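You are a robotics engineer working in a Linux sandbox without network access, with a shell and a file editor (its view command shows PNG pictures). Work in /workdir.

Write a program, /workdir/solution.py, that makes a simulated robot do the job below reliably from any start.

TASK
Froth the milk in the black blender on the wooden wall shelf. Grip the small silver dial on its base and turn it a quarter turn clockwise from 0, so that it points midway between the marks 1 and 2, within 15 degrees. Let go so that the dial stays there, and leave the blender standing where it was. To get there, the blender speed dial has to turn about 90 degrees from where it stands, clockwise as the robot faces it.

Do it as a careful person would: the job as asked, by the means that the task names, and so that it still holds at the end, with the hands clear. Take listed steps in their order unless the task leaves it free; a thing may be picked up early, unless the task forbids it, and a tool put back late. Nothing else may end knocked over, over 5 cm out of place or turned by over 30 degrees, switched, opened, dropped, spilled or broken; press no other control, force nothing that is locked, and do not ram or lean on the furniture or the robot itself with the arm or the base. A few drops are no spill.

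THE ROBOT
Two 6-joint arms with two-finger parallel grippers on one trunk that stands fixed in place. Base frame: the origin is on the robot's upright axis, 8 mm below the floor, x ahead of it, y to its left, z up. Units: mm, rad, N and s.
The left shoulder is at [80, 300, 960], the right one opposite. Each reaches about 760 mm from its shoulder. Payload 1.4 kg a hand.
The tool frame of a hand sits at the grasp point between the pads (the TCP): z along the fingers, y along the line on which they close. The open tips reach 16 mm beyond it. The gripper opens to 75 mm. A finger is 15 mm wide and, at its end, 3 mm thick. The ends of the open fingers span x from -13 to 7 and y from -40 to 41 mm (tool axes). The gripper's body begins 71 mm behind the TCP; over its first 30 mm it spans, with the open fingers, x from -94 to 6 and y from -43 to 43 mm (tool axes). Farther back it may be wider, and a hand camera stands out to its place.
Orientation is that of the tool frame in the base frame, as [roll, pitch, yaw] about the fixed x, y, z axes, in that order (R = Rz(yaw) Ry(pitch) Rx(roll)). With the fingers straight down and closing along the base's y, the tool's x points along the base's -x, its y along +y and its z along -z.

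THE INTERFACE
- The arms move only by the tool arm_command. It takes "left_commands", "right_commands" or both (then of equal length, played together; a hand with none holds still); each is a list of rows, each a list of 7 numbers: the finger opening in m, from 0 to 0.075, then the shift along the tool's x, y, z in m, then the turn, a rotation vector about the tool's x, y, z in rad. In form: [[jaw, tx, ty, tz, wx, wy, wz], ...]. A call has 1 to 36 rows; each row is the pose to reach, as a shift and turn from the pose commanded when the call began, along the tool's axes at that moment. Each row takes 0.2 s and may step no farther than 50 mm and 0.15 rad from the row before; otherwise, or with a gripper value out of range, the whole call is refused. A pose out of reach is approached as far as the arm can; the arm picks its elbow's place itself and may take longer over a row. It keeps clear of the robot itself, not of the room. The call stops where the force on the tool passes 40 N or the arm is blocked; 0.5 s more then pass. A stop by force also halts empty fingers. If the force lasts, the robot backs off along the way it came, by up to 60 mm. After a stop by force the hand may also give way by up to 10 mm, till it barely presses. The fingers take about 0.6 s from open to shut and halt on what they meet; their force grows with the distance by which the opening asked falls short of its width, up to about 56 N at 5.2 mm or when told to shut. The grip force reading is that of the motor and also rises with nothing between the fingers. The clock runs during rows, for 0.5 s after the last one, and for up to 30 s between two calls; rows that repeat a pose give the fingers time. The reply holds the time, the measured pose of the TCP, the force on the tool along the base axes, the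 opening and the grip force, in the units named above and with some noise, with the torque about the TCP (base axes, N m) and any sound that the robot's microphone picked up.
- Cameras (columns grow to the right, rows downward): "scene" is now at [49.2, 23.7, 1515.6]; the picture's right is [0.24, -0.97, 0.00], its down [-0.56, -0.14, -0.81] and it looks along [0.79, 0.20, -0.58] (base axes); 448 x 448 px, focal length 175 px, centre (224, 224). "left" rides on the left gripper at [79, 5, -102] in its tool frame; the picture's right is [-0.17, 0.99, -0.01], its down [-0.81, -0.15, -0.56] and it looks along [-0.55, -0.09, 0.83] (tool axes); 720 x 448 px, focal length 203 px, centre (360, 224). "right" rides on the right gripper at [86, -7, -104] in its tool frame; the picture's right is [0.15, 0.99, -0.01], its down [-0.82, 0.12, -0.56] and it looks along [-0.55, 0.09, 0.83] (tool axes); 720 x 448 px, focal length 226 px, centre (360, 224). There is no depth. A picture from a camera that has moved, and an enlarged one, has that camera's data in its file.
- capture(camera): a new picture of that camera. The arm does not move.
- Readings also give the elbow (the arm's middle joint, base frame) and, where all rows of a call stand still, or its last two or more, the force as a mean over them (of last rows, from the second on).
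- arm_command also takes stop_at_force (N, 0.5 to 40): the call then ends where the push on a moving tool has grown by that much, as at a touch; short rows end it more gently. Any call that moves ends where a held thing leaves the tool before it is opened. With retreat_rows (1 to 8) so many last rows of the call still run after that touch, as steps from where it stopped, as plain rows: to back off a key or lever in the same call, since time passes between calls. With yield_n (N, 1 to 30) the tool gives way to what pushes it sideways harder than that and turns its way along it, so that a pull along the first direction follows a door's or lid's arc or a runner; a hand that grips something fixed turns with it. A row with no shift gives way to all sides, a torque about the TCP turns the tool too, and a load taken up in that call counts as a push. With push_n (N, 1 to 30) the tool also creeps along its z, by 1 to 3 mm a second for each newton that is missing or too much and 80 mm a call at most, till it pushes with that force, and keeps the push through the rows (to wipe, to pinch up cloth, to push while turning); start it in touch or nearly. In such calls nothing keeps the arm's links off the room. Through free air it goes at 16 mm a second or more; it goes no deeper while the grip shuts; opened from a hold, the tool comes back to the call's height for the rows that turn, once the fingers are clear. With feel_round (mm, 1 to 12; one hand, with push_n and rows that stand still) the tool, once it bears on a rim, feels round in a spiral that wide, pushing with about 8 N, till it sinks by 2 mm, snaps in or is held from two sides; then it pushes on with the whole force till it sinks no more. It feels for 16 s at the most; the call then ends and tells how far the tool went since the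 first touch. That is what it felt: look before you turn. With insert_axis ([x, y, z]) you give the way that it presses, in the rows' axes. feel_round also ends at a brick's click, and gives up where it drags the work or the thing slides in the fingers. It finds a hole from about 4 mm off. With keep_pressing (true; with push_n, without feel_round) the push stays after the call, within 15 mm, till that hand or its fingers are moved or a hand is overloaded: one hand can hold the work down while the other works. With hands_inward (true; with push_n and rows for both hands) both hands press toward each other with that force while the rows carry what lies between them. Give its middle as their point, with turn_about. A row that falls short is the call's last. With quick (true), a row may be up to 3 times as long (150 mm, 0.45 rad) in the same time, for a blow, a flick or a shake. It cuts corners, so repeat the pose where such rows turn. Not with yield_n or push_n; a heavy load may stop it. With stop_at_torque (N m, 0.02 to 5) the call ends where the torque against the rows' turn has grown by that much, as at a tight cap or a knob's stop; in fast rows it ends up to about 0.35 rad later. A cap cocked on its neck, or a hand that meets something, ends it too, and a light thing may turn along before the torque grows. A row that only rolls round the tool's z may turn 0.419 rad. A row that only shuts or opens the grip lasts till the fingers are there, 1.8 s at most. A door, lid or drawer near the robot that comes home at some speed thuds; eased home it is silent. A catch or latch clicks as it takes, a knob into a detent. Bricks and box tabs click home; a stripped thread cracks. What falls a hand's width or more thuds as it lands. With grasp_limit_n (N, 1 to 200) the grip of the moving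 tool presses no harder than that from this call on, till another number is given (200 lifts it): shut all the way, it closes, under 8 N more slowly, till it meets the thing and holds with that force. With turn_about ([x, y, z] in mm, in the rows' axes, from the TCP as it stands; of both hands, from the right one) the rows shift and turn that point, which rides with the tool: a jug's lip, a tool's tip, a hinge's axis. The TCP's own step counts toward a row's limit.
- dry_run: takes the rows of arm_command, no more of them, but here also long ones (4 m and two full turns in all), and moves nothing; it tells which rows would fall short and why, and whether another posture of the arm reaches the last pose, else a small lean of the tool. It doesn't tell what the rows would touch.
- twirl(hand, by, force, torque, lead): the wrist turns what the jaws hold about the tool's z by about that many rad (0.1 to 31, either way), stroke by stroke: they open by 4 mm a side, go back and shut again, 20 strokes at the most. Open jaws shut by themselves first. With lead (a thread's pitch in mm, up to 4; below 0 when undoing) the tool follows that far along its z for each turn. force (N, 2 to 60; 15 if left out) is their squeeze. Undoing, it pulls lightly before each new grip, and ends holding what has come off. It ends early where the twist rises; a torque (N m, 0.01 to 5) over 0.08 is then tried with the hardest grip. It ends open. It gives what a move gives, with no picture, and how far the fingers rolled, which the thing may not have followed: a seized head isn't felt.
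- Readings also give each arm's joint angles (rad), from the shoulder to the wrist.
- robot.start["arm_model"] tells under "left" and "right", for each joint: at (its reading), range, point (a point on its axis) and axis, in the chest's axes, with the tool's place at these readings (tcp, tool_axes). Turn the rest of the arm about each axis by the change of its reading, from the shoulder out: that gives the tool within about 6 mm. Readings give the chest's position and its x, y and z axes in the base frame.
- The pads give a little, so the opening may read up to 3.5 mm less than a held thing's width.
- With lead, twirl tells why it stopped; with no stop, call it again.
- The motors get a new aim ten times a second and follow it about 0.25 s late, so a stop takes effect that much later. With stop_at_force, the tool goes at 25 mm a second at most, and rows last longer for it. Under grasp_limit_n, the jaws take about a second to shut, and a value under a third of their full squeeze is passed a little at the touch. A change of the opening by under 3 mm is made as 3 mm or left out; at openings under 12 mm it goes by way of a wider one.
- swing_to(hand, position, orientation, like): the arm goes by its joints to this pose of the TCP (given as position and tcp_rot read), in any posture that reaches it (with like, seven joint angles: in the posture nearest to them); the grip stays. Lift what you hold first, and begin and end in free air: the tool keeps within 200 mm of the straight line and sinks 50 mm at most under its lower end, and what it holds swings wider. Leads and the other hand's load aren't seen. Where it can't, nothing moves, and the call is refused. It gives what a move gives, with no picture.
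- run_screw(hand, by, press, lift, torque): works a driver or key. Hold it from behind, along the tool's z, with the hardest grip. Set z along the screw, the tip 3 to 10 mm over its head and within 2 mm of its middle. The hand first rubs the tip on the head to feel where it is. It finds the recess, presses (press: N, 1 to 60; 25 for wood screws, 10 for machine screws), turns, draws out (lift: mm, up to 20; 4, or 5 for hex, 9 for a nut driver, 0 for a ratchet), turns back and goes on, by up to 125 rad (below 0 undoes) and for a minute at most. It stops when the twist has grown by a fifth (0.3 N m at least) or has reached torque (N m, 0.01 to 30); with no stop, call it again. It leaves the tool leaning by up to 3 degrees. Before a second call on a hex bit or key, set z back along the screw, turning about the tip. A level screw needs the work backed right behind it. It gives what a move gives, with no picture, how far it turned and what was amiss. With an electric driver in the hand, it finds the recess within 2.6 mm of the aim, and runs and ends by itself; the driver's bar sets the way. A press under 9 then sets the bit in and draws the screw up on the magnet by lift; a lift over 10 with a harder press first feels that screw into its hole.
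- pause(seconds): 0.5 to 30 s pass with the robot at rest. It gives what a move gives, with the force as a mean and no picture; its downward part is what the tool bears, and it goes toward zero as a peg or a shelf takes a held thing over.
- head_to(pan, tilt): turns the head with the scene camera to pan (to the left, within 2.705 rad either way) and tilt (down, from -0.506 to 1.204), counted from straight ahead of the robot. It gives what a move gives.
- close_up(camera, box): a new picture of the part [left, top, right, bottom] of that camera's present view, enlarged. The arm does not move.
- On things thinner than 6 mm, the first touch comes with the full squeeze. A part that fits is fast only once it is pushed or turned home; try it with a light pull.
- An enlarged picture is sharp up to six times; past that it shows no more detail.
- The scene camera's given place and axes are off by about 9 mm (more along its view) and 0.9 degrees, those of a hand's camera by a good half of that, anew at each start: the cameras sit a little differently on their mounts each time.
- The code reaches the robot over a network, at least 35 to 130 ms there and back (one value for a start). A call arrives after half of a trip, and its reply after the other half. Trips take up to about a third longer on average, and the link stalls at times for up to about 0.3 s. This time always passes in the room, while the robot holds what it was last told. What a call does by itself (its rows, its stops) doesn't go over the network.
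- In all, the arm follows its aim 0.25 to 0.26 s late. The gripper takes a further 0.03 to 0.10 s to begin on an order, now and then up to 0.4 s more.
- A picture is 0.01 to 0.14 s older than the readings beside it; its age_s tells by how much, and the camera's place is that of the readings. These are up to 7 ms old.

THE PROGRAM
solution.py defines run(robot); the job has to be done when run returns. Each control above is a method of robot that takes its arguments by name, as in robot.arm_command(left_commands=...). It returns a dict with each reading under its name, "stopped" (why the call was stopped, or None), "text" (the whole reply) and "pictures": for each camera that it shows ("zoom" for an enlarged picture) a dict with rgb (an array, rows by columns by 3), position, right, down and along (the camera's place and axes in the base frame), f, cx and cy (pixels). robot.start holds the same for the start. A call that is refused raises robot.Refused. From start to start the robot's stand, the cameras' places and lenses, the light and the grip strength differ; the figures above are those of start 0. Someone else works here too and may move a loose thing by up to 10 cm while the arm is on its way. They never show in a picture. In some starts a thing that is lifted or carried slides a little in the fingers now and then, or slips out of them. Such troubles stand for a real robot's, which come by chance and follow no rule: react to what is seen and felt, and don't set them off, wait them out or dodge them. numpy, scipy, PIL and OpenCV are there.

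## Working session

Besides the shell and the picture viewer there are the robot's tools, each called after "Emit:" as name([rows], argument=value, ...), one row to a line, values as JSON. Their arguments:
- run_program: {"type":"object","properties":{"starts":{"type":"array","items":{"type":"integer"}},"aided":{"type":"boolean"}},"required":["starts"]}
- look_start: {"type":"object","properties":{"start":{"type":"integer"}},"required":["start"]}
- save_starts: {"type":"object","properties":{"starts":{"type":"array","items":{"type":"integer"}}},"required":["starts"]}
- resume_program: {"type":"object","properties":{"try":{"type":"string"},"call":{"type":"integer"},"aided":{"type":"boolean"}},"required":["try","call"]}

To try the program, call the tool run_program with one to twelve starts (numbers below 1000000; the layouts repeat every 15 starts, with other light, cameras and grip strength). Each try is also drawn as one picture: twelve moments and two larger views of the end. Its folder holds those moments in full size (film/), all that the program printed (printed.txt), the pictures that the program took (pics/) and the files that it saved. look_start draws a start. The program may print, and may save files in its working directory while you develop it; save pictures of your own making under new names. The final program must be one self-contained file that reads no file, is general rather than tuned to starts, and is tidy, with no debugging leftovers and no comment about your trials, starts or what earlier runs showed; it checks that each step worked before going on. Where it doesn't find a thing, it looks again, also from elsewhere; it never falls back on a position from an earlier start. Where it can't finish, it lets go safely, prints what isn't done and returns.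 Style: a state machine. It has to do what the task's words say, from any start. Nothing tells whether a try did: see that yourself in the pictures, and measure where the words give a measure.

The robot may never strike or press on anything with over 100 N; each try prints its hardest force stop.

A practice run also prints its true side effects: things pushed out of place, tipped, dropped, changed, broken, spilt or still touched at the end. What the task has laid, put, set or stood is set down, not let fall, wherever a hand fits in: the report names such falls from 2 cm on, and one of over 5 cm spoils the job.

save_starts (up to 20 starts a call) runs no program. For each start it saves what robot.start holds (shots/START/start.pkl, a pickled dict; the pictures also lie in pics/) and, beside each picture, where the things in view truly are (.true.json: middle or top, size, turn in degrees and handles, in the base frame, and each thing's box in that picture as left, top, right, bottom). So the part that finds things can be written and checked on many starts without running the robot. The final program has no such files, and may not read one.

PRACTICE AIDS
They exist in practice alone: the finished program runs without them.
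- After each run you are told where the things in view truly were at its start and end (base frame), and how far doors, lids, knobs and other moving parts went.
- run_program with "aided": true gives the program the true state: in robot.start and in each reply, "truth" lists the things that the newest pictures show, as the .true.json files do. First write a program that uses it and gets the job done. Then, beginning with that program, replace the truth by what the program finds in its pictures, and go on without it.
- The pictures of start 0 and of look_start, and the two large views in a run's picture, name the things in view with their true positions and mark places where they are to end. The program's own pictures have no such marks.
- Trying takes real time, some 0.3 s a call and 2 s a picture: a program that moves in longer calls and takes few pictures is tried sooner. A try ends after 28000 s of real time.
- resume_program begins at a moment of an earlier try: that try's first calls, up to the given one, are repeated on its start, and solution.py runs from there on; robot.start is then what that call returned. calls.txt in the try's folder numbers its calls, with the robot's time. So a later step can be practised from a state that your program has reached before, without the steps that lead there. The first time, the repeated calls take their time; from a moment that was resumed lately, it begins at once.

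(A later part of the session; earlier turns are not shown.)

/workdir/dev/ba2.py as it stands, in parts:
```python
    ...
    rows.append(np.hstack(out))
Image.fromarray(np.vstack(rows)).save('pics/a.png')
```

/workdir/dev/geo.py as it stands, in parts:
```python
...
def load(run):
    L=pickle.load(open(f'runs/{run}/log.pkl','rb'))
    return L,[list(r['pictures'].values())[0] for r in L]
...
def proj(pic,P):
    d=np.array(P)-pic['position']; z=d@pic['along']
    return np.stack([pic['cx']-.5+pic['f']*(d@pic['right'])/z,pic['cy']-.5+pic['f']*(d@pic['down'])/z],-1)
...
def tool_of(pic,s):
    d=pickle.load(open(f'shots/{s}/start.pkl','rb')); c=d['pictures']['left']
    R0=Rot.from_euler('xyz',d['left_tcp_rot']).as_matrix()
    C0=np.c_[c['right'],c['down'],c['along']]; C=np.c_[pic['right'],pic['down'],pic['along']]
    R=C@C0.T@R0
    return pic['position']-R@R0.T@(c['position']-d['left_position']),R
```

```bash
cd /workdir; cat > dev/vision.py <<'E'
"""Turn the blender's speed dial to midway between its marks 1 and 2 with the left hand.

The dial is located by the print around it: the marks 0, 1, 2 and the maker's name.
Poses are 4 x 4 matrices, lengths are in mm. The dial's frame sits where its axis meets the
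scale plate: x to the right, y down and z into the blender, so clockwise is positive about z.
"""
from enum import Enum, auto

import cv2
import numpy as np
from scipy.optimize import least_squares
from scipy.spatial.transform import Rotation

# The blender's front, in the dial's frame.
HUB_DIAMETER = 32.0
BAR_FACE_Z = -24.0
MARK_RADIUS = 27.0
MARK_ANGLES = np.radians([0, 60, 120])
NAME_Y = 61.5
BODY_RADIUS = 85.0
PLATE_LEAN = 0.05
FRONT_CORNERS = np.array([[x, y, 0] for x in (-35, 40) for y in (-42, 74)])

# The print, two characters to the millimetre.
MARKS_PRINT = """
...:::......:+:.....:+++:..
..#####....+##+....:#####:.
.:#+:+#:..####+....##+.+#+.
.+#:.:#+..+:+#+....++..:#+.
.##:.:##....+#+........##+.
.##:.:##....+#+......:###..
.##:.:#+....:#+.....:###...
.+#:.:#+....+#+....:##+....
.:##:##:...:+#+:...###:::..
..+###+...#######.:#######.
....:.....+++++++..+++++++.
"""
NAME_PRINT = """
........................................................................
...:........:...+##...............:+++:............................###..
..###:....+###:.###:.............:####:............++..............###..
..###:...+###...###:.............+##+.............+##:.............###:.
..###:..+###....###:.....:::....:###+:....:::....:###+:....:::....:###..
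..###:.+###.....###:..:######:.:######:.+#####+.:######:.+#####+..:###..
..###:+###......###:.:########:.######:+##++###+:#####+.+###+###:..###:.
..#######.......###:.###+..+###..+##:..###...++:..###:..###:.+##+..###..
..#######+......###::###....###..+##:..###+::.....###:....:::+###.:###:.
..####+###:.....###::##+....###:.+##:..+######+...###:..:########..###:.
..###:.+###.....###::##+....###:.+##:...:######+..###:.:####++###..###:.
..###:..+###....###::###....###..+##:......:+###:.###:.+###..+###.:###:.
..###:...###+...###:.###+..+###..+##:.:##:...###:.###:.+###.:####..###:.
..###:...:###+..###:.:########:..+##:..###+:+###..#####:##########.###:.
..###:....+###:.###:..:######:...+##:..:######+...+####:+####++###:###:.
..:::......::::.:::.....::::.....:+:.....::::......::::..:::...::..:::..
"""

# The fingers' ends, in the tool frame.
TIP = np.array([0.0, 0.0, 16.0])
TIP_WIDTH = 11.0
# A finger's outline on the camera's side: (outward from its pad, back from its end).
TIP_OUTLINE = np.array([[0, 1.2], [1.2, 0.5], [2, 0], [2.8, 0.6], [3.2, 2], [6.1, 18]])


# ---------------------------------------------------------------- geometry

def pose(shift=(0, 0, 0), turn=(0, 0, 0)):
    result = np.eye(4)
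    result[:3, :3] = Rotation.from_rotvec(turn).as_matrix()
    result[:3, 3] = shift
    return result


def pose_from_axes(origin, axes):
    return pose(origin, Rotation.from_matrix(axes).as_rotvec())


def step_between(a, b):
    """Shift and turn, in the axes of a, that lead from pose a to pose b."""
    step = np.linalg.inv(a) @ b
    return step[:3, 3], Rotation.from_matrix(step[:3, :3]).as_rotvec()


def placed(frame, points):
    return np.asarray(points) @ frame[:3, :3].T + frame[:3, 3]


def upright_axes(yaw, dip):
    """Axes (right, down, ahead) of a view along this heading, dipped below the horizon."""
    level = np.array([[0, 0, 1], [-1, 0, 0], [0, -1, 0]])
    return Rotation.from_euler("yz", [dip, yaw]).as_matrix() @ level


def grid(centre, count, pitch):
    return centre + (np.arange(count) - (count - 1) / 2) * pitch


# ---------------------------------------------------------------- vision

class View:
    """A grey picture with its camera."""

    def __init__(self, picture):
        axes = np.column_stack([picture["right"], picture["down"], picture["along"]])
        self.pose = pose_from_axes(picture["position"], axes)
        self.focal = picture["f"]
        self.centre = np.array([picture["cx"], picture["cy"]]) - 0.5
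        self.grey = cv2.cvtColor(np.asarray(picture["rgb"], np.float32), cv2.COLOR_RGB2GRAY)
        self.size = np.array(self.grey.shape[::-1])

    def pixels(self, points):
        local = (np.asarray(points) - self.pose[:3, 3]) @ self.pose[:3, :3]
        return self.centre + self.focal * local[..., :2] / np.maximum(local[..., 2:], 1.0)

    def ray(self, pixel):
        ray = self.pose[:3, :3] @ np.append((pixel - self.centre) / self.focal, 1.0)
        return ray / np.linalg.norm(ray)

    def flattened(self, frame, xs, ys, z=0.0):
        """The picture as it falls on the surface at depth z (one value, or one per x) of a frame."""
        x, y = np.meshgrid(xs, ys)
        pixels = self.pixels(placed(frame, np.dstack([x, y, np.zeros_like(x) + z])))
        return cv2.remap(self.grey, pixels.astype(np.float32), None, cv2.INTER_LINEAR,
                         borderMode=cv2.BORDER_REPLICATE)


def blurred(image, sigma):
    return cv2.GaussianBlur(image, (0, 0), sigma)


def strokes(image, pitch):
    """Keep what is about as fine as the print; drop grain and broad reflections."""
    return blurred(image, 0.3 / pitch) - blurred(image, 1.2 / pitch)


def peak(scores):
    """The best score and its place (x, y) from the middle of the array, finer than a cell."""
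    _, best, _, (x, y) = cv2.minMaxLoc(scores)
    place = np.array([x, y], float)
    for axis, (line, i) in enumerate(((scores[y], x), (scores[:, x], y))):
        if 0 < i < len(line) - 1:
            bend = 2 * line[i] - line[i - 1] - line[i + 1]
            place[axis] += (line[i + 1] - line[i - 1]) / (2 * bend + 1e-9)
    return best, place - (np.array(scores.shape[::-1]) - 1) / 2


def ink(text):
    return np.array([[".:+#".index(c) / 3 for c in row] for row in text.split()], np.float32)


class Landmark:
    """A piece of the print, at a known place in the dial's frame."""

    PITCH = 0.25

    def __init__(self, bitmap, x, y, on_body=False):
        self.bend = 1 / (2 * BODY_RADIUS) if on_body else 0.0
        self.place = np.array([x, y, self.bend * x * x])
        fine = cv2.resize(bitmap, None, fx=2, fy=2, interpolation=cv2.INTER_CUBIC)
        self.template = strokes(fine, self.PITCH)

    def match(self, view, dial, slack):
        """Score and pixel of the best match within slack mm of where the dial's pose puts it."""
        rows, columns = np.add(self.template.shape, 2 * round(slack / self.PITCH))
        xs, ys = grid(self.place[0], columns, self.PITCH), grid(self.place[1], rows, self.PITCH)
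        patch = strokes(view.flattened(dial, xs, ys, self.bend * xs * xs), self.PITCH)
        score, offset = peak(cv2.matchTemplate(patch, self.template, cv2.TM_CCOEFF_NORMED))
        return score, view.pixels(placed(dial, self.place + np.append(offset * self.PITCH, 0)))


NAME = np.pad(ink(NAME_PRINT), 3)
MARKS = [Landmark(np.pad(digit, 2), MARK_RADIUS * np.sin(angle), -MARK_RADIUS * np.cos(angle))
         for digit, angle in zip(np.hsplit(ink(MARKS_PRINT), 3), MARK_ANGLES)]
NAME_PARTS = [Landmark(part, x, NAME_Y, on_body=True)
              for part, x in zip(np.hsplit(NAME, 3), (-13, 0, 13))]


def fit_dial(view, guess, turn_doubt):
    """The dial's pose near a guess whose axes are good to turn_doubt (rad), or None."""
    dial = guess
    for slack in (8.0, 3.0, 1.5):
        matches = [(mark, *mark.match(view, dial, slack)) for mark in MARKS + NAME_PARTS]
        seen = [(mark, pixel) for mark, score, pixel in matches if score > 0.62]
        if len(seen) < 3:
            return None
        places = np.array([mark.place for mark, _ in seen])
        pixels = np.array([pixel for _, pixel in seen])
        distance = np.linalg.norm(guess[:3, 3] - view.pose[:3, 3])

        def misses(change):
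            shown = view.pixels(placed(guess @ pose(change[:3], change[3:]), places))
            return (shown - pixels) * distance / view.focal

        def residuals(change):
            return np.r_[misses(change).ravel() / 0.12, change[:3] / (0.1 * distance),
                         change[3:] / turn_doubt]

        change = least_squares(residuals, np.concatenate(step_between(guess, dial)),
                               x_scale=[1, 1, 1, 0.01, 0.01, 0.01], loss="soft_l1", f_scale=2.0).x
        dial = guess @ pose(change[:3], change[3:])
    agreed = [mark for (mark, _), miss in zip(seen, misses(change)) if np.linalg.norm(miss) < 0.6]
    if sum(mark in MARKS for mark in agreed) < 2 or len(agreed) < 4:
        return None
    return dial


def search_dial(view, axes_options, distances, turn_doubt):
    """Search a picture for the name, at these orientations and distances, then fit the dial."""
    pitch = 0.5
    template = strokes(NAME, pitch)
    middle = view.ray(view.size / 2)
    candidates = []
    for axes in axes_options:
        for distance in distances:
            frame = pose_from_axes(view.pose[:3, 3] + distance * middle, axes)
            span = grid(0, int(1.1 * view.size.max() * distance / view.focal / pitch), pitch)
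            flat = strokes(view.flattened(frame, span, span), pitch)
            score, offset = peak(cv2.matchTemplate(flat, template, cv2.TM_CCOEFF_NORMED))
            x, y = offset * pitch
            candidates.append((score, frame @ pose([x, y - NAME_Y, 0])))
    candidates.sort(key=lambda candidate: -candidate[0])
    for _, guess in candidates[:5]:
        dial = fit_dial(view, guess, turn_doubt)
        if dial is not None:
            return dial
    return None


def dark_spots(view, count):
    """Pixels on broad dark things that bear bright details, the likeliest first."""
    width = 2 * round(view.focal * 0.075) + 1
    grey = view.grey.astype(np.uint8)
    ground = cv2.medianBlur(grey, width).astype(np.float32)
    details = cv2.morphologyEx(view.grey, cv2.MORPH_TOPHAT, np.ones((7, 7), np.uint8))
    scores = blurred(details, width / 6) / (blurred(ground, width / 6) + 15) ** 2
    spots = []
    for _ in range(count):
        spot = cv2.minMaxLoc(scores)[3]
        spots.append(np.array(spot, float))
        cv2.circle(scores, spot, width, 0, -1)
    return spots


def read_pointer(view, dial):
    """The clockwise angle of the dial's bar from the mark 0, or None where it is unclear."""
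    pitch = 0.2
    angles = np.radians(np.arange(-30, 150))
    across, along = grid(0, 61, pitch), grid(0, 131, pitch)
    scores = []
    for angle in angles:
        bar = view.flattened(dial @ pose(turn=[0, 0, angle]), across, along, BAR_FACE_Z)
        edges = np.tanh(np.diff(blurred(bar, 1.0), axis=1) / 8)
        scores.append(np.mean(edges.mean(axis=0) ** 2))
    scores = np.array(scores)
    best = angles[np.argmax(scores)]
    rival = scores[np.abs(np.sin(angles - best)) > 0.35].max()
    print('   pointer', np.degrees(best), scores.max(), rival) #DEBUG
    return best if scores.max() > 2 * rival else None


def tip_edges(opening, side):
    """Corners of a fingertip's silhouette in the tool frame, from the pad to the finger's back."""
    near = [[TIP_WIDTH / 2, side * (opening / 2 + out), -back] for out, back in TIP_OUTLINE]
    return TIP + np.array([[-TIP_WIDTH / 2, side * opening / 2, 0]] + near)


def find_camera_shift(view, tool, opening):
    """How far the hand camera truly sits from its given place (tool axes), by the fingertips."""
    shade = np.log(blurred(view.grey, 1.5) + 10)
    slope = np.dstack([cv2.Sobel(shade, -1, 1, 0), cv2.Sobel(shade, -1, 0, 1)])
    slope /= np.linalg.norm(slope, axis=2, keepdims=True) + 0.5
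    ends, end_pixels = [], []
    for side in (-1, 1):
        corners = tip_edges(opening, side)
        outline = view.pixels(placed(tool, corners))
        outline -= outline.min(axis=0)
        stencil = np.zeros((*np.ceil(outline.max(axis=0) + 1).astype(int)[::-1], 2), np.float32)
        for a, b in zip(outline, outline[1:]):
            length = np.linalg.norm(b - a)
            outward = side * np.array([b[1] - a[1], a[0] - b[0]]) / length
            for x, y in np.rint(np.linspace(a, b, int(length) + 2)).astype(int):
                stencil[y, x] = outward / np.sqrt(length)
        scores = cv2.matchTemplate(slope, stencil, cv2.TM_CCORR)
        score, offset = peak(scores / np.linalg.norm(stencil, axis=2).sum())
        print('   tip', score) #DEBUG
        if score < 0.45:
            return None
        ends.append(corners[3])
        end_pixels.append(outline[3] + offset + (np.array(scores.shape[::-1]) - 1) / 2)
    fit = least_squares(lambda shift: (view.pixels(placed(tool, ends - shift)) - end_pixels).ravel(),
                        np.zeros(3))
    print('   shift', fit.x, fit.fun) #DEBUG
    plausible = np.abs(fit.fun).max() < 0.005 * view.focal and np.linalg.norm(fit.x) < 22
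    return fit.x if plausible else None
E
cat > dev/t1.py <<'E'
import geo,time,pickle,json
from vision import *
for s in (3,11):
    L,P=geo.load(f'003_start{s}')
    for i,w in ((2,75),(3,40),(4,25)):
        t,R=geo.tool_of(P[i],s)
        find_camera_shift(View(P[i]),pose_from_axes(t,R),w)
    for i in (6,8,10,20,22,23):
        v=View(P[i]); t0=time.time()
        d=search_dial(v,[upright_axes(0,.05)@pose(turn=[0,0,r])[:3,:3] for r in (-.08,0,.08)],190*1.06**np.arange(-3,4),.08)
        print(s,i,None if d is None else (d[:3,3],np.degrees(step_between(pose_from_axes([0,0,0],upright_axes(0,.05)),d)[1])),time.time()-t0)
        if d is not None: read_pointer(v,d)
L,P=geo.load('002_start0')
for i in (1,):
    v=View(P[i]); t0=time.time(); d=search_dial(v,[upright_axes(0,.05)],np.geomspace(500,900,11),np.array([.015,.2,.015]))
    print(None if d is None else (d[:3,3],d[:3,2]),time.time()-t0); read_pointer(v,d)
for s in range(20):
    st=pickle.load(open(f'shots/{s}/start.pkl','rb')); v=View(st['pictures']['scene'])
    D=json.load(open(f'shots/{s}/pics/000_scene.true.json'))['things']; D=[x for x in D if x['name']=='blender speed dial'][0]['centre']
    print(s,np.round(np.linalg.norm(np.array(dark_spots(v,8))-v.pixels(D),axis=1)))
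E
python3 dev/t1.py
```

```text
   tip 0.802367627620697
   tip 0.7762210965156555
   shift [-5.54  1.09 -0.46] [-0.   -0.02  0.    0.02]
   tip 0.7745805382728577
   tip 0.7633280754089355
   shift [-5.51  1.09 -0.47] [ 0.01  0.24 -0.01 -0.24]
   tip 0.6210432052612305
   tip 0.819340705871582
   shift [-5.65  1.1  -0.25] [ 0.    0.07 -0.   -0.07]
3 6 None 0.42069125175476074
3 8 None 0.511223316192627
3 10 None 0.4497644901275635
3 20 None 0.34372997283935547
3 22 None 0.28925275802612305
3 23 None 0.32038092613220215
   tip 0.8232547044754028
   tip 0.7831957340240479
   shift [-3.82  3.92 -0.81] [ 0.03  0.18 -0.03 -0.18]
   tip 0.7502797245979309
   tip 0.7430151104927063
   shift [-3.8   3.93 -1.01] [ 0.03  0.18 -0.03 -0.18]
   tip 0.7484796047210693
   tip 0.8118817210197449
   shift [-3.16  4.1  -1.95] [-0.05 -0.33  0.05  0.33]
11 6 None 0.3386356830596924
11 8 None 0.3518514633178711
11 10 None 0.34538984298706055
11 20 None 0.4460787773132324
11 22 None 0.40036988258361816
11 23 None 0.38904643058776855
None 0.29892396926879883Traceback (most recent call last):
  File "/workdir/dev/t1.py", line 16, in <module>
    print(None if d is None else (d[:3,3],d[:3,2]),time.time()-t0); read_pointer(v,d)
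                                                                    ~~~~~~~~~~~~^^^^^
  File "/workdir/dev/vision.py", line 250, in read_pointer
    bar = view.flattened(dial @ pose(turn=[0, 0, angle]), across, along, BAR_FACE_Z)
                         ~~~~~^~~~~~~~~~~~~~~~~~~~~~~~~~
ValueError: matmul: Input operand 0 does not have enough dimensions (has 0, gufunc core with signature (n?,k),(k,m?)->(n?,m?) requires 1)
```

```bash
cd /workdir; python3 - <<'E'
s=open('dev/vision.py').read()
s=s.replace('''def peak(scores):''','''def likeness(image, template):
    """Normalised correlation of two stroke images that stays low where the image is blank."""
    energy = cv2.matchTemplate(image * image + 1.0, np.ones_like(template), cv2.TM_CCORR)
    overlap = cv2.matchTemplate(image, template / np.linalg.norm(template), cv2.TM_CCORR)
    return overlap / np.sqrt(np.maximum(energy, template.size))


def peak(scores):''')
s=s.replace("cv2.matchTemplate(patch, self.template, cv2.TM_CCOEFF_NORMED)","likeness(patch, self.template)").replace("cv2.matchTemplate(flat, template, cv2.TM_CCOEFF_NORMED)","likeness(flat, template)")
s=s.replace('''    agreed = [''','''    print('   fit', np.round([m[1] for m in matches], 2), np.round(np.linalg.norm(misses(change), axis=1), 2)) #DEBUG
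    agreed = [''')
open('dev/vision.py','w').write(s)
E
python3 dev/t1.py | grep -v tip
```

```text
   shift [-5.54  1.09 -0.46] [-0.   -0.02  0.    0.02]
   shift [-5.51  1.09 -0.47] [ 0.01  0.24 -0.01 -0.24]
   shift [-5.65  1.1  -0.25] [ 0.    0.07 -0.   -0.07]
   fit [0.96 0.94 0.97 0.97 0.95 0.96] [0.97 0.44 0.93 0.61 0.24 0.36]
   fit [0.15 0.32 0.58 0.93 0.92 0.93] [0.92 0.23 0.75]
   fit [0.14 0.38 0.2  0.88 0.76 0.86] [1.35 0.36 2.11]
   fit [0.14 0.29 0.34 0.89 0.85 0.81] [0.55 0.48 1.81]
3 6 None 0.48271942138671875
   fit [0.93 0.97 0.96 0.97 0.95 0.94] [0.68 0.82 1.37 0.59 0.23 0.46]
   fit [0.15 0.34 0.93 0.94 0.94 0.95] [2.12 0.82 0.24 0.61]
   fit [0.12 0.34 0.21 0.89 0.77 0.86] [1.29 0.35 2.16]
   fit [0.31 0.36 0.21 0.85 0.72 0.87] [1.33 0.57 2.13]
3 8 None 0.5799579620361328
   fit [0.24 0.95 0.97 0.98 0.94 0.92] [1.59 2.05 0.39 0.25 0.47]
   fit [0.16 0.34 0.93 0.92 0.93 0.94] [1.77 0.81 0.22 0.53]
   fit [0.18 0.46 0.23 0.88 0.76 0.86] [1.03 0.41 2.18]
   fit [0.17 0.25 0.2  0.83 0.74 0.86] [1.35 0.29 2.04]
3 10 None 0.4946279525756836
   fit [0.36 0.35 0.91 0.98 0.95 0.96] [1.82 0.46 0.08 0.57]
   fit [0.21 0.32 0.28 0.88 0.72 0.87] [1.51 0.38 2.24]
   fit [0.44 0.17 0.29 0.9  0.87 0.87] [1.03 0.13 1.29]
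   fit [0.37 0.25 0.64 0.93 0.88 0.87] [1.83 0.78 0.16 1.2 ]
3 20 None 0.41606831550598145
   fit [0.21 0.4  0.94 0.97 0.84 0.97] [1.5  0.28 0.15 0.43]
   fit [0.27 0.27 0.29 0.89 0.78 0.89] [0.8  0.2  1.02]
   fit [0.23 0.18 0.17 0.89 0.69 0.88] [2.04 0.42 1.13]
   fit [0.23 0.54 0.76 0.92 0.78 0.87] [1.72 0.43 0.5  1.61]
3 22 None 0.370776891708374
   fit [0.26 0.27 0.31 0.93 0.69 0.91] [0.56 0.26 0.81]
3 23 None 0.3561224937438965
   shift [-3.82  3.92 -0.81] [ 0.03  0.18 -0.03 -0.18]
   shift [-3.8   3.93 -1.01] [ 0.03  0.18 -0.03 -0.18]
   shift [-3.16  4.1  -1.95] [-0.05 -0.33  0.05  0.33]
   fit [0.21 0.29 0.8  0.97 0.95 0.96] [2.62 0.38 0.17 0.64]
   fit [0.22 0.12 0.52 0.94 0.92 0.93] [1.01 0.02 1.17]
   fit [0.14 0.17 0.23 0.87 0.75 0.88] [2.28 0.23 1.57]
   fit [0.15 0.26 0.37 0.9  0.87 0.84] [0.45 0.68 1.99]
   fit [0.2  0.41 0.23 0.89 0.82 0.81] [0.86 0.66 2.31]
11 6 None 0.41310882568359375
   fit [0.2  0.31 0.97 0.97 0.95 0.96] [2.26 0.19 0.19 0.47]
   fit [0.21 0.15 0.53 0.96 0.9  0.93] [1.13 0.09 1.06]
   fit [0.15 0.15 0.2  0.86 0.78 0.87] [2.09 0.28 1.32]
   fit [0.13 0.35 0.37 0.92 0.89 0.87] [0.57 0.34 1.42]
   fit [0.15 0.39 0.24 0.89 0.84 0.84] [0.98 0.33 1.96]
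11 8 None 0.4042184352874756
   fit [0.21 0.14 0.88 0.95 0.96 0.97] [1.91 0.27 0.16 0.44]
   fit [0.22 0.13 0.7  0.93 0.9  0.95] [2.39 1.03 0.06 1.05]
   fit [0.19 0.14 0.17 0.87 0.77 0.89] [1.97 0.17 1.4 ]
   fit [0.12 0.4  0.38 0.95 0.91 0.91] [0.69 0.12 1.01]
   fit [0.23 0.46 0.2  0.91 0.85 0.87] [0.95 0.18 1.65]
11 10 None 0.3999907970428467
   fit [0.11 0.96 0.97 0.98 0.98 0.95] [1.53 1.31 0.4  0.06 0.28]
   fit [0.28 0.3  0.14 0.95 0.89 0.93] [1.26 0.09 1.34]
   fit [0.18 0.16 0.55 0.9  0.93 0.91] [0.97 0.06 0.92]
   fit [0.22 0.14 0.23 0.9  0.79 0.9 ] [1.8  0.22 1.98]
   fit [0.24 0.18 0.29 0.88 0.83 0.9 ] [1.74 0.06 1.41]
11 20 None 0.50480055809021
   fit [0.3  0.94 0.97 0.98 0.97 0.97] [1.57 1.36 0.47 0.13 0.26]
   fit [0.22 0.18 0.15 0.94 0.88 0.93] [0.96 0.16 1.17]
   fit [0.27 0.12 0.23 0.88 0.91 0.92] [0.98 0.1  1.07]
   fit [0.22 0.5  0.23 0.89 0.78 0.89] [1.27 0.59 2.33]
   fit [0.17 0.35 0.37 0.93 0.91 0.86] [0.63 0.27 1.42]
11 22 None 0.43001580238342285
   fit [0.24 0.92 0.97 0.96 0.91 0.94] [1.71 1.44 0.58 0.18 0.31]
   fit [0.19 0.3  0.14 0.94 0.85 0.92] [0.7  0.18 1.2 ]
   fit [0.3  0.1  0.43 0.89 0.89 0.93] [0.89 0.1  0.98]
   fit [0.16 0.28 0.32 0.85 0.82 0.9 ] [1.23 0.17 1.14]
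   fit [0.18 0.48 0.21 0.88 0.77 0.8 ] [0.78 0.86 2.2 ]
11 23 None 0.48084211349487305
   fit [0.14 0.58 0.93 0.91 0.85 0.91] [1.35 0.79 0.12 0.81]
   fit [0.9  0.66 0.91 0.84 0.83 0.9 ] [1.18 1.93 1.72 0.96 0.06 0.77]
None 0.3341684341430664Traceback (most recent call last):
  File "/workdir/dev/t1.py", line 16, in <module>
    print(None if d is None else (d[:3,3],d[:3,2]),time.time()-t0); read_pointer(v,d)
                                                                    ~~~~~~~~~~~~^^^^^
  File "/workdir/dev/vision.py", line 258, in read_pointer
    bar = view.flattened(dial @ pose(turn=[0, 0, angle]), across, along, BAR_FACE_Z)
                         ~~~~~^~~~~~~~~~~~~~~~~~~~~~~~~~
ValueError: matmul: Input operand 0 does not have enough dimensions (has 0, gufunc core with signature (n?,k),(k,m?)->(n?,m?) requires 1)
```

```bash
cd /workdir; python3 - <<'E'
s=open('dev/vision.py').read()
s=s.replace('''least_squares(residuals, np.concatenate(step_between(guess, dial)),
                               x_scale=[1, 1, 1, 0.01, 0.01, 0.01], loss="soft_l1", f_scale=2.0).x''','''least_squares(residuals, np.zeros(6), x_scale=[5, 5, 5, 0.05, 0.05, 0.05],
                               loss="soft_l1", f_scale=2.0).x''')
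open('dev/vision.py','w').write(s)
E
python3 dev/t1.py | grep -v -e tip -e shift
```

```text
   fit [0.98 0.97 0.98 0.99 0.99 0.98] [0.03 0.02 0.02 0.02 0.01 0.03]
3 6 (array([ 563.75,  162.23, 1214.28]), array([ 6.06, -2.27, -5.39])) 0.41863512992858887
   pointer 0.0 0.18749335 0.015346309
   fit [0.98 0.97 0.97 0.99 0.99 0.99] [0.01 0.02 0.04 0.01 0.01 0.03]
3 8 (array([ 564.1 ,  161.04, 1213.07]), array([ 5.91, -2.36, -5.17])) 0.524653434753418
   pointer 0.0 0.19940116 0.018146515
   fit [0.98 0.96 0.97 0.99 0.98 0.98] [0.05 0.09 0.03 0.05 0.02 0.05]
3 10 (array([ 564.71,  157.45, 1214.53]), array([ 6.44, -2.95, -4.63])) 0.44736814498901367
   pointer 0.0 0.3176894 0.015493491
   fit [0.39 0.97 0.97 0.99 0.98 0.98] [0.01 0.05 0.05 0.01 0.07]
3 20 (array([ 561.41,  162.71, 1214.32]), array([ 3.82, -0.64, -6.13])) 0.3813002109527588
   pointer 0.0 0.30646497 0.01896777
   fit [0.37 0.95 0.97 0.99 0.87 0.98] [0.04 0.07 0.01 0.03 0.05]
3 22 (array([ 562.86,  165.82, 1214.74]), array([ 3.78, -0.19, -5.8 ])) 0.3281588554382324
   pointer 0.0 0.3358351 0.040709324
   fit [0.26 0.86 0.97 0.98 0.73 0.98] [0.02 0.03 0.01 0.03 0.03]
3 23 (array([ 562.48,  165.49, 1213.41]), array([ 3.85, -0.31, -5.56])) 0.36747288703918457
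   pointer 0.0 0.27698368 0.06407083
   fit [0.98 0.98 0.97 0.98 0.98 0.98] [0.02 0.01 0.03 0.02 0.02 0.01]
11 6 (array([ 644.51,  107.91, 1208.09]), array([ 2.83, -2.25,  2.11])) 0.35956907272338867
   pointer -1.0 0.2333973 0.022138108
   fit [0.97 0.98 0.98 0.98 0.98 0.98] [0.04 0.03 0.04 0.03 0.02 0.01]
11 8 (array([ 644.62,  107.66, 1214.61]), array([ 3.45, -2.18,  1.7 ])) 0.3471395969390869
   pointer -1.0 0.22710901 0.022823632
   fit [0.97 0.98 0.97 0.98 0.98 0.98] [0.06 0.04 0.04 0.05 0.02 0.03]
11 10 (array([ 644.58,  107.14, 1215.48]), array([ 3.47, -2.09,  1.74])) 0.3423762321472168
   pointer -1.0 0.21396674 0.020129353
   fit [0.39 0.98 0.98 0.99 0.98 0.98] [0.01 0.06 0.05 0.01 0.08]
11 20 (array([ 646.4 ,  102.13, 1213.33]), array([ 0.77, -2.23,  1.02])) 0.446943998336792
   pointer 0.0 0.34141675 0.01943457
   fit [0.23 0.97 0.97 0.99 0.98 0.98] [0.03 0.07 0.04 0.04 0.05]
11 22 (array([ 648.97,  103.42, 1212.85]), array([ 0.66, -1.51,  1.17])) 0.3621335029602051
   pointer 0.0 0.3496996 0.017478878
   fit [0.29 0.93 0.98 0.98 0.94 0.97] [0.03 0.05 0.02 0.05 0.04]
11 23 (array([ 648.88,  100.8 , 1213.3 ]), array([ 0.58, -1.57,  1.24])) 0.4358363151550293
   pointer 1.0 0.2638001 0.064700045
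   fit [0.94 0.93 0.92 0.93 0.94 0.94] [0.09 0.12 0.25 0.1  0.05 0.16]
(array([ 563.41,  167.88, 1225.02]), array([ 0.99,  0.1 , -0.02])) 0.3079531192779541
   pointer -1.0 0.18967353 0.008160826
0 [114.   0. 188. 154. 166. 181.  83.  83.]
1 [ 79.   4. 170. 158. 107. 145.  57. 160.]
2 [146.   4. 214. 213. 201. 111.  62. 221.]
3 [143.   2. 106. 187. 221. 204. 220.  47.]
4 [128. 171.   3. 198.  41. 153. 152.  98.]
5 [150. 251.   2. 103. 169. 231.  94. 142.]
6 [109.   1. 142. 160. 248.  31. 185. 270.]
7 [272. 268. 139. 106.   2. 201. 220. 162.]
8 [  2. 200. 162. 119.  88. 197.  37. 160.]
9 [248. 108. 143.   1. 211. 193. 204. 135.]
10 [182. 166.   2. 122.  37. 167. 142. 303.]
11 [117. 168.   2. 163. 156.  87.  60. 130.]
12 [133. 242.  89. 151.   2. 215. 183.  48.]
13 [201.  90. 193. 180. 130.   1. 184. 176.]
14 [131.  92. 194. 212.   1. 149. 179.  47.]
15 [112. 155.   6. 170. 104.  48. 152.  54.]
16 [132.   2. 195. 212. 182. 198. 153.  94.]
17 [241. 240. 168.  92.   3. 188. 119. 193.]
18 [197.  94.   2. 136. 193. 189. 183. 286.]
19 [100.   4. 243. 193. 177. 133. 237.  42.]
```

```bash
cd /workdir; python3 - <<'E'
s=open('dev/vision.py').read()
s=s.replace('''    def ray(self, pixel):
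        ray = self.pose[:3, :3] @ np.append((pixel - self.centre) / self.focal, 1.0)
        return ray / np.linalg.norm(ray)
''','''    def rays(self, pixels):
        flat = (pixels - self.centre) / self.focal
        rays = flat @ self.pose[:3, :2].T + self.pose[:3, 2]
        return rays / np.linalg.norm(rays, axis=-1, keepdims=True)
''').replace("view.ray(","view.rays(")
s=s.replace('''    spots = []
''','''    rise = view.rays(np.dstack(np.meshgrid(*map(np.arange, view.size))))[..., 2]
    scores[rise < -np.sin(STEEPEST_SHELF_VIEW)] = 0
    spots = []
''').replace('''# The print, two''','''STEEPEST_SHELF_VIEW = np.radians(45)

# The print, two''')
open('dev/vision.py','w').write(s)
E
cat > dev/motion.py <<'E'


# ---------------------------------------------------------------- the robot

OPEN = 75.0
GOAL = np.radians(90)
LOOK_ROLL = np.radians(-45)
GRIP_GAP = 4.0


class StepFailed(Exception):
    pass


class Hand:
    """The left hand and its camera."""

    def __init__(self, robot):
        self.robot = robot
        self.reading = robot.start
        self.jaw = OPEN
        self.lens = View(robot.start["pictures"]["left"])
        self.lens.pose = np.linalg.inv(self.pose) @ self.lens.pose
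        self.camera_shift = np.zeros(3)

    @property
    def pose(self):
        turn = Rotation.from_euler("xyz", self.reading["left_tcp_rot"]).as_rotvec()
        return pose(self.reading["left_position"], turn)

    def follow(self, path, **options):
        steps = [step_between(self.pose, waypoint) for waypoint in path + path[-1:]]
        rows = [[self.jaw / 1000, *(shift / 1000), *turn] for shift, turn in steps]
        self.reading = self.robot.arm_command(left_commands=rows, **options)
        e = step_between(self.pose, path[-1]); r = self.reading #DEBUG
        print('   move', steps[-1][0], 'miss', e[0], np.degrees(e[1]), 'F', r['left_contact_force'], 'T', r['left_ft_torque'], 'w', r['left_width'], r['left_grasp_force'], r['stopped'], [(k, r[k]) for k in r if 'sound' in k or 'hear' in k]) #DEBUG
        if self.reading["stopped"]:
            raise StepFailed(f"the arm was stopped: {self.reading['stopped']}")

    def move(self, goal, stride=25.0, **options):
        start = self.pose
        shift, turn = step_between(start, goal)
        count = min(35, int(max(np.linalg.norm(shift) / stride, np.linalg.norm(turn) / 0.1)) + 1)
        self.follow([start @ pose(shift * k / count, turn * k / count) for k in range(1, count + 1)], **options)

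    def settle(self, goal, stride=25.0, **options):
        for _ in range(6):
            self.move(goal, stride, **options)
            if np.linalg.norm(step_between(self.pose, goal)[0]) < 1.0:
                break

    def look(self, points):
        pixels = self.lens.pixels(placed(np.linalg.inv(self.pose), points))
        box = np.clip([pixels.min(axis=0), pixels.max(axis=0)], 0, self.lens.size)
        reply = self.robot.close_up(camera="left", box=[int(edge) for edge in box.ravel()])
        view = View(reply["pictures"]["zoom"])
        print('   drift', (self.pose @ self.lens.pose)[:3, 3] - view.pose[:3, 3]) #DEBUG
        view.pose[:3, 3] += self.pose[:3, :3] @ self.camera_shift
        LOG.append(dict(pic=reply["pictures"]["zoom"], reading=dict(self.reading), shift=self.camera_shift)) #DEBUG
        return view


def hand_pose(dial, roll, gap):
    return dial @ pose([0, 0, -gap], [0, 0, np.pi / 2 + roll]) @ pose(-TIP)


LOG = [] #DEBUG
def run(robot):
    import pickle
    np.set_printoptions(precision=2, suppress=True, linewidth=200)
    try:
        job(robot)
    finally:
        pickle.dump(LOG, open('log.pkl', 'wb'))


def job(robot):
    hand = Hand(robot)
    robot.head_to(pan=0.15, tilt=0.45)
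    wide = View(robot.capture(camera="scene")["pictures"]["scene"])
    for spot in dark_spots(wide, 4):
        half = 0.17 * wide.focal
        spot = np.clip(spot, half, wide.size - half)
        pic = robot.close_up(camera="scene", box=[int(e) for e in np.r_[spot - half, spot + half]])["pictures"]["zoom"]
        view = View(pic)
        dial = search_dial(view, [upright_axes(y, PLATE_LEAN) for y in (-0.2, 0, 0.2)], np.geomspace(500, 900, 11), np.array([.012, .2, .012]))
        LOG.append(dict(pic=pic, dial=dial, scene=True))
        if dial is not None:
            break
    scene = dial
    print('scene dial', dial[:3, 3], dial[:3, 2], dial[:3, 0])
    read_pointer(view, dial)
    hand.move(pose([-75, -10, 45]) @ hand.pose @ pose(turn=[0, -0.4, 0]))
    hand.move(hand_pose(dial, LOOK_ROLL, 170))
    view = hand.look(placed(hand.pose, [[x, y, 12] for x in (-22, 28) for y in (-58, 58)]))
    hand.camera_shift = find_camera_shift(view, hand.pose, hand.reading["left_width"])
    view = hand.look(placed(dial, FRONT_CORNERS + 40 * np.sign(FRONT_CORNERS)))
    distance = np.linalg.norm(dial[:3, 3] - view.pose[:3, 3])
    dial = search_dial(view, [(dial @ pose(turn=[0, 0, r]))[:3, :3] for r in (-.12, -.04, .04, .12)], distance * 1.06 ** np.arange(-3, 4), 0.06)

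    def report(tag, roll):
        e = step_between(scene, dial)
        m = step_between(hand_pose(dial, roll, 0), hand.pose)
        print(tag, 'dial-scene', e[0], np.degrees(e[1]), 'tip in dial', placed(np.linalg.inv(dial) @ hand.pose, TIP), np.degrees(m[1]))
        LOG[-1].update(dial=dial, tag=tag)
    report('far', LOOK_ROLL)
    for roll, gap in ((-45, 80), (-45, 35), (0, 35), (45, 35), (0, 35), (-45, 35), (-45, 35), (-45, 14), (-45, 4)):
        roll = np.radians(roll)
        hand.settle(hand_pose(dial, roll, gap), 10)
        view = hand.look(placed(dial, FRONT_CORNERS))
        new = fit_dial(view, dial, 0.03)
        if new is None:
            print('LOST'); continue
        dial = new
        report(f'gap{gap}', roll)
    hand.jaw = 0
    hand.follow([hand.pose] * 3, grasp_limit_n=30)
    view = hand.look(placed(dial, FRONT_CORNERS))
    new = fit_dial(view, dial, 0.03)
    if new is not None:
        dial = new
        report('gripped', roll)
    held = np.linalg.inv(dial) @ hand.pose
    hand.follow([dial @ pose(turn=[0, 0, GOAL * k / 20]) @ held for k in range(1, 21)])
    print(hand.reading['text'])
    view = hand.look(placed(dial, FRONT_CORNERS))
    hand.jaw = OPEN
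    hand.follow([hand.pose] * 3)
    view = hand.look(placed(dial, FRONT_CORNERS))
    new = fit_dial(view, dial, 0.03)
    if new is not None:
        dial = new
        report('released', -roll)
    hand.move(hand.pose @ pose([0, 0, -50]), 10)
    hand.move(hand_pose(dial, LOOK_ROLL, 90))
    view = hand.look(placed(dial, FRONT_CORNERS))
    dial = fit_dial(view, dial, 0.03)
    report('end', LOOK_ROLL)
    read_pointer(view, dial)
E
cat dev/vision.py dev/motion.py > solution.py; python3 dev/t1.py | tail -20
```

```text
0 [  0.  83.  39.  46. 184. 115. 114. 151.]
1 [  4.  57. 124.  95. 169. 163. 202. 159.]
2 [  4.  62. 196. 132.  87. 181. 232.  32.]
3 [  2. 222. 221.  47. 137.  51. 140. 180.]
4 [  3.  41. 153. 152.  98. 214. 169. 180.]
5 [  2. 231.  94. 250. 127. 112. 149. 173.]
6 [  1.  31. 104. 149. 128. 181. 184. 239.]
7 [  2.  50. 141.  93. 130. 183. 196.  32.]
8 [  2. 197.  37. 151. 113. 141. 149.  47.]
9 [  1. 135. 241.  51. 185. 201. 208.  89.]
10 [  2.  37. 167. 142.  92. 179. 116. 279.]
11 [  2.  60. 124. 107. 181. 152. 301. 141.]
12 [  2.  48. 125. 105.  66. 201. 148. 126.]
13 [  1. 170. 172.  45. 183. 136. 105.  65.]
14 [  1.  47.  27. 134.  47. 143. 124. 185.]
15 [  6. 104.  48. 152.  54. 123. 211. 177.]
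16 [  2.  55. 133. 113. 172. 196. 177.  71.]
17 [  3. 243.  83. 121. 139. 177.  46. 172.]
18 [  2. 189. 285. 137.  41.  69.  44. 110.]
19 [  4. 237.  42. 139. 121. 252. 198. 185.]
```

Emit:
run_program(starts=[3,13])

```text
start 3: the program crashed; ended at 7 s after 7 calls; force stops 0; side effects: none; picture: runs/004_start3/film.png
truly, at the start (base frame, mm): blender speed dial middle [559.0, 165.0, 1205.0], turned to 0.0 degrees (shut 0.0, open 120.0); air fryer timer dial middle [360.0, -244.0, 941.0], turned to 0.0 degrees (shut 0.0, open 270.0); air fryer basket middle [412.0, -200.0, 812.0], slid to 0.0 (shut 0.0, open 125.0); air fryer middle [474.0, -200.0, 867.0], turned -90.0 degrees; air fryer temperature dial middle [360.0, -154.0, 941.0], turned to 0.0 degrees (shut 0.0, open 270.0); steel tray middle [582.0, -200.0, 732.0], turned -90.0 degrees; black chocolate jug middle [602.0, 326.0, 1173.0], turned -170.0 degrees; kettle switch middle [584.0, -293.0, 1159.0], turned to 0.0 degrees (shut 0.0, open 14.0); checked cloth middle [426.0, 2.0, 671.0], its own corners [[416.0, 50.0, 617.0], [405.0, -43.0, 613.0], [441.0, -43.0, 617.0], [458.0, 52.0, 615.0]], 27% lying open; tall steel cup middle [582.0, -2.0, 737.0], turned 0.0 degrees; sunflower oil bottle middle [608.0, -374.0, 1247.0], turned -25.0 degrees; kettle base middle [656.0, -208.0, 1132.0], turned -70.0 degrees; blender middle [652.0, 165.0, 1196.0], turned -90.0 degrees; quilted pot holder middle [741.0, -454.0, 695.0], turned 0.0 degrees; kettle base cord middle [723.0, -361.0, 1135.0]; air fryer plug middle [760.0, 55.0, 911.0], turned -90.0 degrees
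truly, at the end (base frame, mm): blender speed dial middle [559.0, 165.0, 1205.0], turned to 0.0 degrees (shut 0.0, open 120.0); air fryer timer dial middle [360.0, -244.0, 941.0], turned to 0.0 degrees (shut 0.0, open 270.0); air fryer basket middle [412.0, -200.0, 812.0], slid to 0.0 (shut 0.0, open 125.0); air fryer middle [474.0, -200.0, 867.0], turned -90.0 degrees; blender middle [652.0, 165.0, 1196.0], turned -90.0 degrees; air fryer temperature dial middle [360.0, -154.0, 941.0], turned to 0.0 degrees (shut 0.0, open 270.0); black chocolate jug middle [602.0, 326.0, 1173.0], turned -170.0 degrees; blender jug middle [652.0, 140.0, 1374.0], turned -90.0 degrees; cream measuring jug middle [619.0, -45.0, 1164.0], turned -159.0 degrees; steel tray middle [582.0, -200.0, 732.0], turned -90.0 degrees; blender cord middle [744.0, 137.0, 1136.0]; kettle switch middle [584.0, -293.0, 1159.0], turned to 0.0 degrees (shut 0.0, open 14.0); blender plug middle [760.0, 115.0, 1211.0], turned -90.0 degrees; blender lid middle [652.0, 165.0, 1484.0], turned -90.0 degrees; sunflower oil bottle middle [608.0, -374.0, 1247.0], turned -25.0 degrees; kettle base middle [656.0, -208.0, 1132.0], turned -70.0 degrees
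truly, parts that move: blender speed dial turns from 0 (shut) to 120 (open) degrees: 0 at the start, 0 to 0 on the way, 0 at the end; air fryer timer dial turns from 0 (shut) to 270 (open) degrees: 0 at the start, 0 to 0 on the way, 0 at the end; air fryer basket slides from 0 (shut) to 125 (open) mm: 0 at the start, 0 to 0 on the way, 0 at the end; air fryer temperature dial turns from 0 (shut) to 270 (open) degrees: 0 at the start, 0 to 0 on the way, 0 at the end; kettle switch turns from 0 (shut) to 14 (open) degrees: 0 at the start, 0 to 0 on the way, 0 at the end
   fit [0.94 0.96 0.96 0.94 0.96 0.96] [0.14 0.15 0.24 0.11 0.04 0.2 ]
scene dial [ 578.39  161.07 1206.33] [ 1.   -0.02 -0.02] [-0.02 -1.    0.01]
   pointer 1.0 0.14697814 0.01999735
   move [ 74.78  -9.49 -45.48] miss [-0.21  0.3  -0.24] [-0.27 -0.28 -0.24] F [2.2, 1.1, 2.3] T [-0.05, 0.08, -0.05] w 75.1 0.0 None []
   move [-173.47 -125.63 -229.42] miss [-2.14 -3.95  1.98] [ 0.34  0.09 -0.67] F [-1.1, 1.4, 0.1] T [0.07, 0.11, -0.03] w 75.1 0.1 None []
   drift [ 0.53  0.42 -0.18]
   tip 0.788981556892395
   tip 0.4237700402736664
   drift [ 0.53  0.42 -0.18]
Traceback (most recent call last):
  File "solution.py", line 378, in run
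    job(robot)
    ~~~^^^^^^^
  File "solution.py", line 403, in job
    view = hand.look(placed(dial, FRONT_CORNERS + 40 * np.sign(FRONT_CORNERS)))
  File "solution.py", line 364, in look
    view.pose[:3, 3] += self.pose[:3, :3] @ self.camera_shift
                        ~~~~~~~~~~~~~~~~~~^~~~~~~~~~~~~~~~~~~
ValueError: matmul: Input operand 1 does not have enough dimensions (has 0, gufunc core with signature (n?,k),(k,m?)->(n?,m?) requires 1)

start 13: the program crashed; ended at 8 s after 7 calls; force stops 0; side effects: none; picture: runs/004_start13/film.png
truly, at the start (base frame, mm): blender speed dial middle [641.0, 98.0, 1224.0], turned to 0.0 degrees (shut 0.0, open 120.0); air fryer timer dial middle [445.0, -313.0, 960.0], turned to 0.0 degrees (shut 0.0, open 270.0); air fryer temperature dial middle [444.0, -223.0, 960.0], turned to 0.0 degrees (shut 0.0, open 270.0); air fryer basket middle [496.0, -268.0, 831.0], slid to 0.0 (shut 0.0, open 125.0); air fryer middle [559.0, -267.0, 886.0], turned -90.0 degrees; checked cloth middle [509.0, -66.0, 690.0], its own corners [[499.0, -18.0, 636.0], [488.0, -111.0, 632.0], [524.0, -111.0, 636.0], [540.0, -16.0, 634.0]], 27% lying open; steel tray middle [667.0, -267.0, 750.0], turned -90.0 degrees; black chocolate jug middle [662.0, 275.0, 1195.0], turned -177.0 degrees; right sink door middle [538.0, 483.0, 527.0], turned to 0.0 degrees (shut 0.0, open 54.0); tall steel cup middle [665.0, -69.0, 761.0], turned 0.0 degrees
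truly, at the end (base frame, mm): blender speed dial middle [641.0, 98.0, 1224.0], turned to 0.0 degrees (shut 0.0, open 120.0); air fryer timer dial middle [445.0, -313.0, 960.0], turned to 0.0 degrees (shut 0.0, open 270.0); air fryer temperature dial middle [444.0, -223.0, 960.0], turned to 0.0 degrees (shut 0.0, open 270.0); air fryer basket middle [496.0, -268.0, 831.0], slid to 0.0 (shut 0.0, open 125.0); air fryer middle [559.0, -267.0, 886.0], turned -90.0 degrees; blender middle [734.0, 99.0, 1215.0], turned -90.0 degrees; black chocolate jug middle [662.0, 275.0, 1195.0], turned -177.0 degrees; blender jug middle [734.0, 74.0, 1393.0], turned -90.0 degrees; cream measuring jug middle [692.0, -102.0, 1183.0], turned -162.0 degrees; checked cloth middle [509.0, -66.0, 690.0], its own corners [[499.0, -18.0, 636.0], [488.0, -111.0, 632.0], [524.0, -111.0, 636.0], [540.0, -16.0, 634.0]], 27% lying open; steel tray middle [667.0, -267.0, 750.0], turned -90.0 degrees; blender lid middle [733.0, 99.0, 1502.0], turned -90.0 degrees; tall steel cup middle [665.0, -69.0, 761.0], turned 0.0 degrees
truly, parts that move: blender speed dial turns from 0 (shut) to 120 (open) degrees: 0 at the start, 0 to 0 on the way, 0 at the end; air fryer timer dial turns from 0 (shut) to 270 (open) degrees: 0 at the start, 0 to 0 on the way, 0 at the end; air fryer temperature dial turns from 0 (shut) to 270 (open) degrees: 0 at the start, 0 to 0 on the way, 0 at the end; air fryer basket slides from 0 (shut) to 125 (open) mm: 0 at the start, 0 to 0 on the way, 0 at the end; right sink door turns from 0 (shut) to 54 (open) degrees: 0 at the start, 0 to 0 on the way, 0 at the end
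   fit [0.92 0.94 0.93 0.91 0.93 0.93] [0.13 0.16 0.22 0.12 0.04 0.19]
scene dial [ 631.78   92.75 1233.09] [ 1.   -0.02 -0.03] [-0.02 -1.    0.  ]
   pointer -1.0 0.13572837 0.0111011015
   move [ 74.78 -10.99 -45.14] miss [-0.52 -0.59  0.33] [-0.14 -0.4  -0.27] F [3.6, 1.5, 1.2] T [0.01, 0.08, -0.06] w 75.0 0.0 None []
   move [-235.24 -193.04 -234.77] miss [-1.11 -3.63  2.02] [ 0.23 -0.18 -0.35] F [-1.1, 2.4, -3.0] T [0.06, 0.02, -0.05] w 75.0 0.0 None []
   drift [-0.09  0.1   0.16]
   tip 0.6959047317504883
   tip 0.49722906947135925
   shift [ 117150.32   81673.67 -187822.04] [ 0.04  0.24 -0.04 -0.24]
   drift [-0.09  0.1   0.16]
Traceback (most recent call last):
  File "solution.py", line 378, in run
    job(robot)
    ~~~^^^^^^^
  File "solution.py", line 403, in job
    view = hand.look(placed(dial, FRONT_CORNERS + 40 * np.sign(FRONT_CORNERS)))
  File "solution.py", line 364, in look
    view.pose[:3, 3] += self.pose[:3, :3] @ self.camera_shift
                        ~~~~~~~~~~~~~~~~~~^~~~~~~~~~~~~~~~~~~
ValueError: matmul: Input operand 1 does not have enough dimensions (has 0, gufunc core with signature (n?,k),(k,m?)->(n?,m?) requires 1)
```

```bash
cd /workdir; cat > dev/sheet.py <<'E'
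import sys,pickle,numpy as np,cv2
from PIL import Image
# usage: sheet.py cols scale run:idx,idx ...
cols=int(sys.argv[1]); sc=float(sys.argv[2]); ims=[]
for a in sys.argv[3:]:
    run,idx=a.split(':'); L=pickle.load(open(f'runs/{run}/log.pkl','rb'))
    for i in (range(len(L)) if idx=='' else map(int,idx.split(','))):
        im=np.zeros((448,720,3),np.uint8); r=L[i]['pic']['rgb']; im[:,:r.shape[1]]=r
        im=cv2.resize(im,None,fx=sc,fy=sc,interpolation=cv2.INTER_AREA)
        cv2.putText(im,f"{run}:{i} {L[i].get('tag','')}",(4,14),0,.45,(0,255,0),1); ims.append(im)
while len(ims)%cols: ims.append(ims[0]*0)
Image.fromarray(np.vstack([np.hstack(ims[i:i+cols]) for i in range(0,len(ims),cols)])).save('pics/a.png')
E
python3 dev/sheet.py 3 .6 004_start3: 004_start13: 2>&1 | tail -1
```

```text
(no output)
```

View /workdir/pics/a.png

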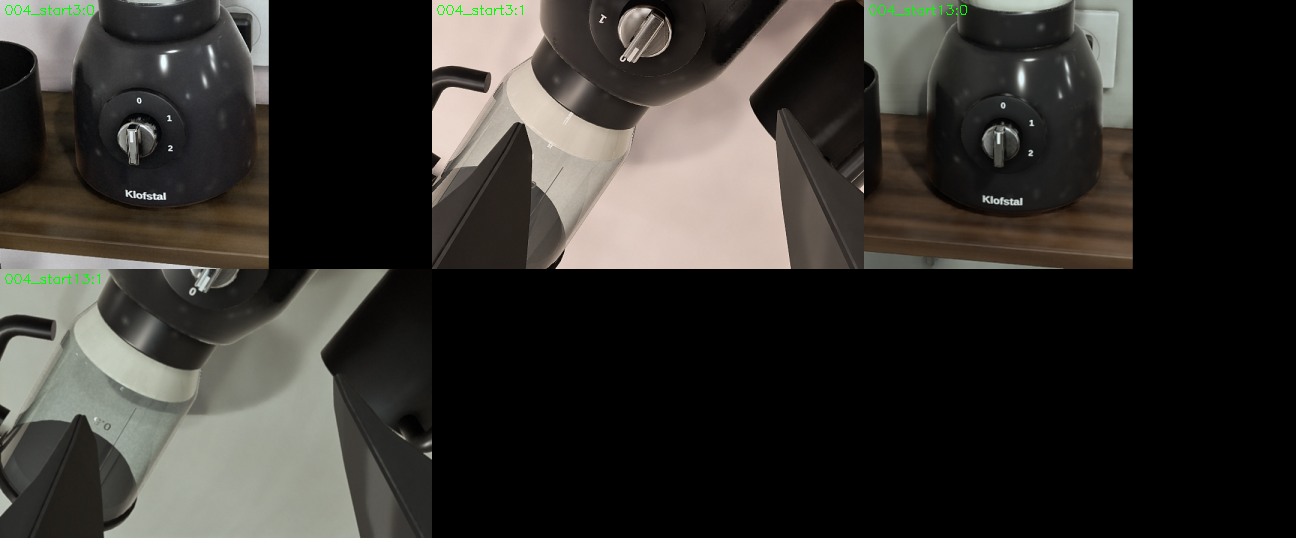

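```bash
cd /workdir; python3 - <<'E'
s=open('dev/motion.py').read()
s=s.replace("LOOK_ROLL = np.radians(-45)","LOOK_ROLL = np.radians(-60)")
s=s.replace('''    hand.move(hand_pose(dial, LOOK_ROLL, 170))
''','''    hand.move(hand_pose(dial @ pose([-170, 0, 0]), 0, 190))
''').replace('''    view = hand.look(placed(dial, FRONT_CORNERS + 40''','''    hand.move(hand_pose(dial, LOOK_ROLL, 130))
    view = hand.look(placed(dial, FRONT_CORNERS + 40''')
s=s.replace("((-45, 80), (-45, 35), (0, 35), (45, 35), (0, 35), (-45, 35), (-45, 35), (-45, 14), (-45, 4))","((-60, 70), (-60, 35), (-15, 35), (30, 35), (-15, 35), (-60, 35), (-60, 35), (-60, 14), (-60, 4))").replace("report('released', -roll)","report('released', roll+GOAL)")
open('dev/motion.py','w').write(s)
s=open('dev/vision.py').read()
s=s.replace('''        seen = [(mark, pixel) for mark, score, pixel in matches if score > 0.62]
        if len(seen) < 3:
            return None
        places = np.array([mark.place for mark, _ in seen])
        pixels = np.array([pixel for _, pixel in seen])
''','''        seen = [match for match in matches if match[1] > 0.62]
        if len(seen) < 3:
            return None
        marks, scores, pixels = zip(*seen)
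        places = np.array([mark.place for mark in marks])
        doubts = 1.06 - np.array(scores)[:, None]
''').replace("misses(change).ravel() / 0.12","(misses(change) / doubts).ravel()").replace("for (mark, _), miss in zip(seen, misses(change))","for mark, miss in zip(marks, misses(change))")
open('dev/vision.py','w').write(s)
E
cat dev/vision.py dev/motion.py > solution.py
```

```text
(no output)
```

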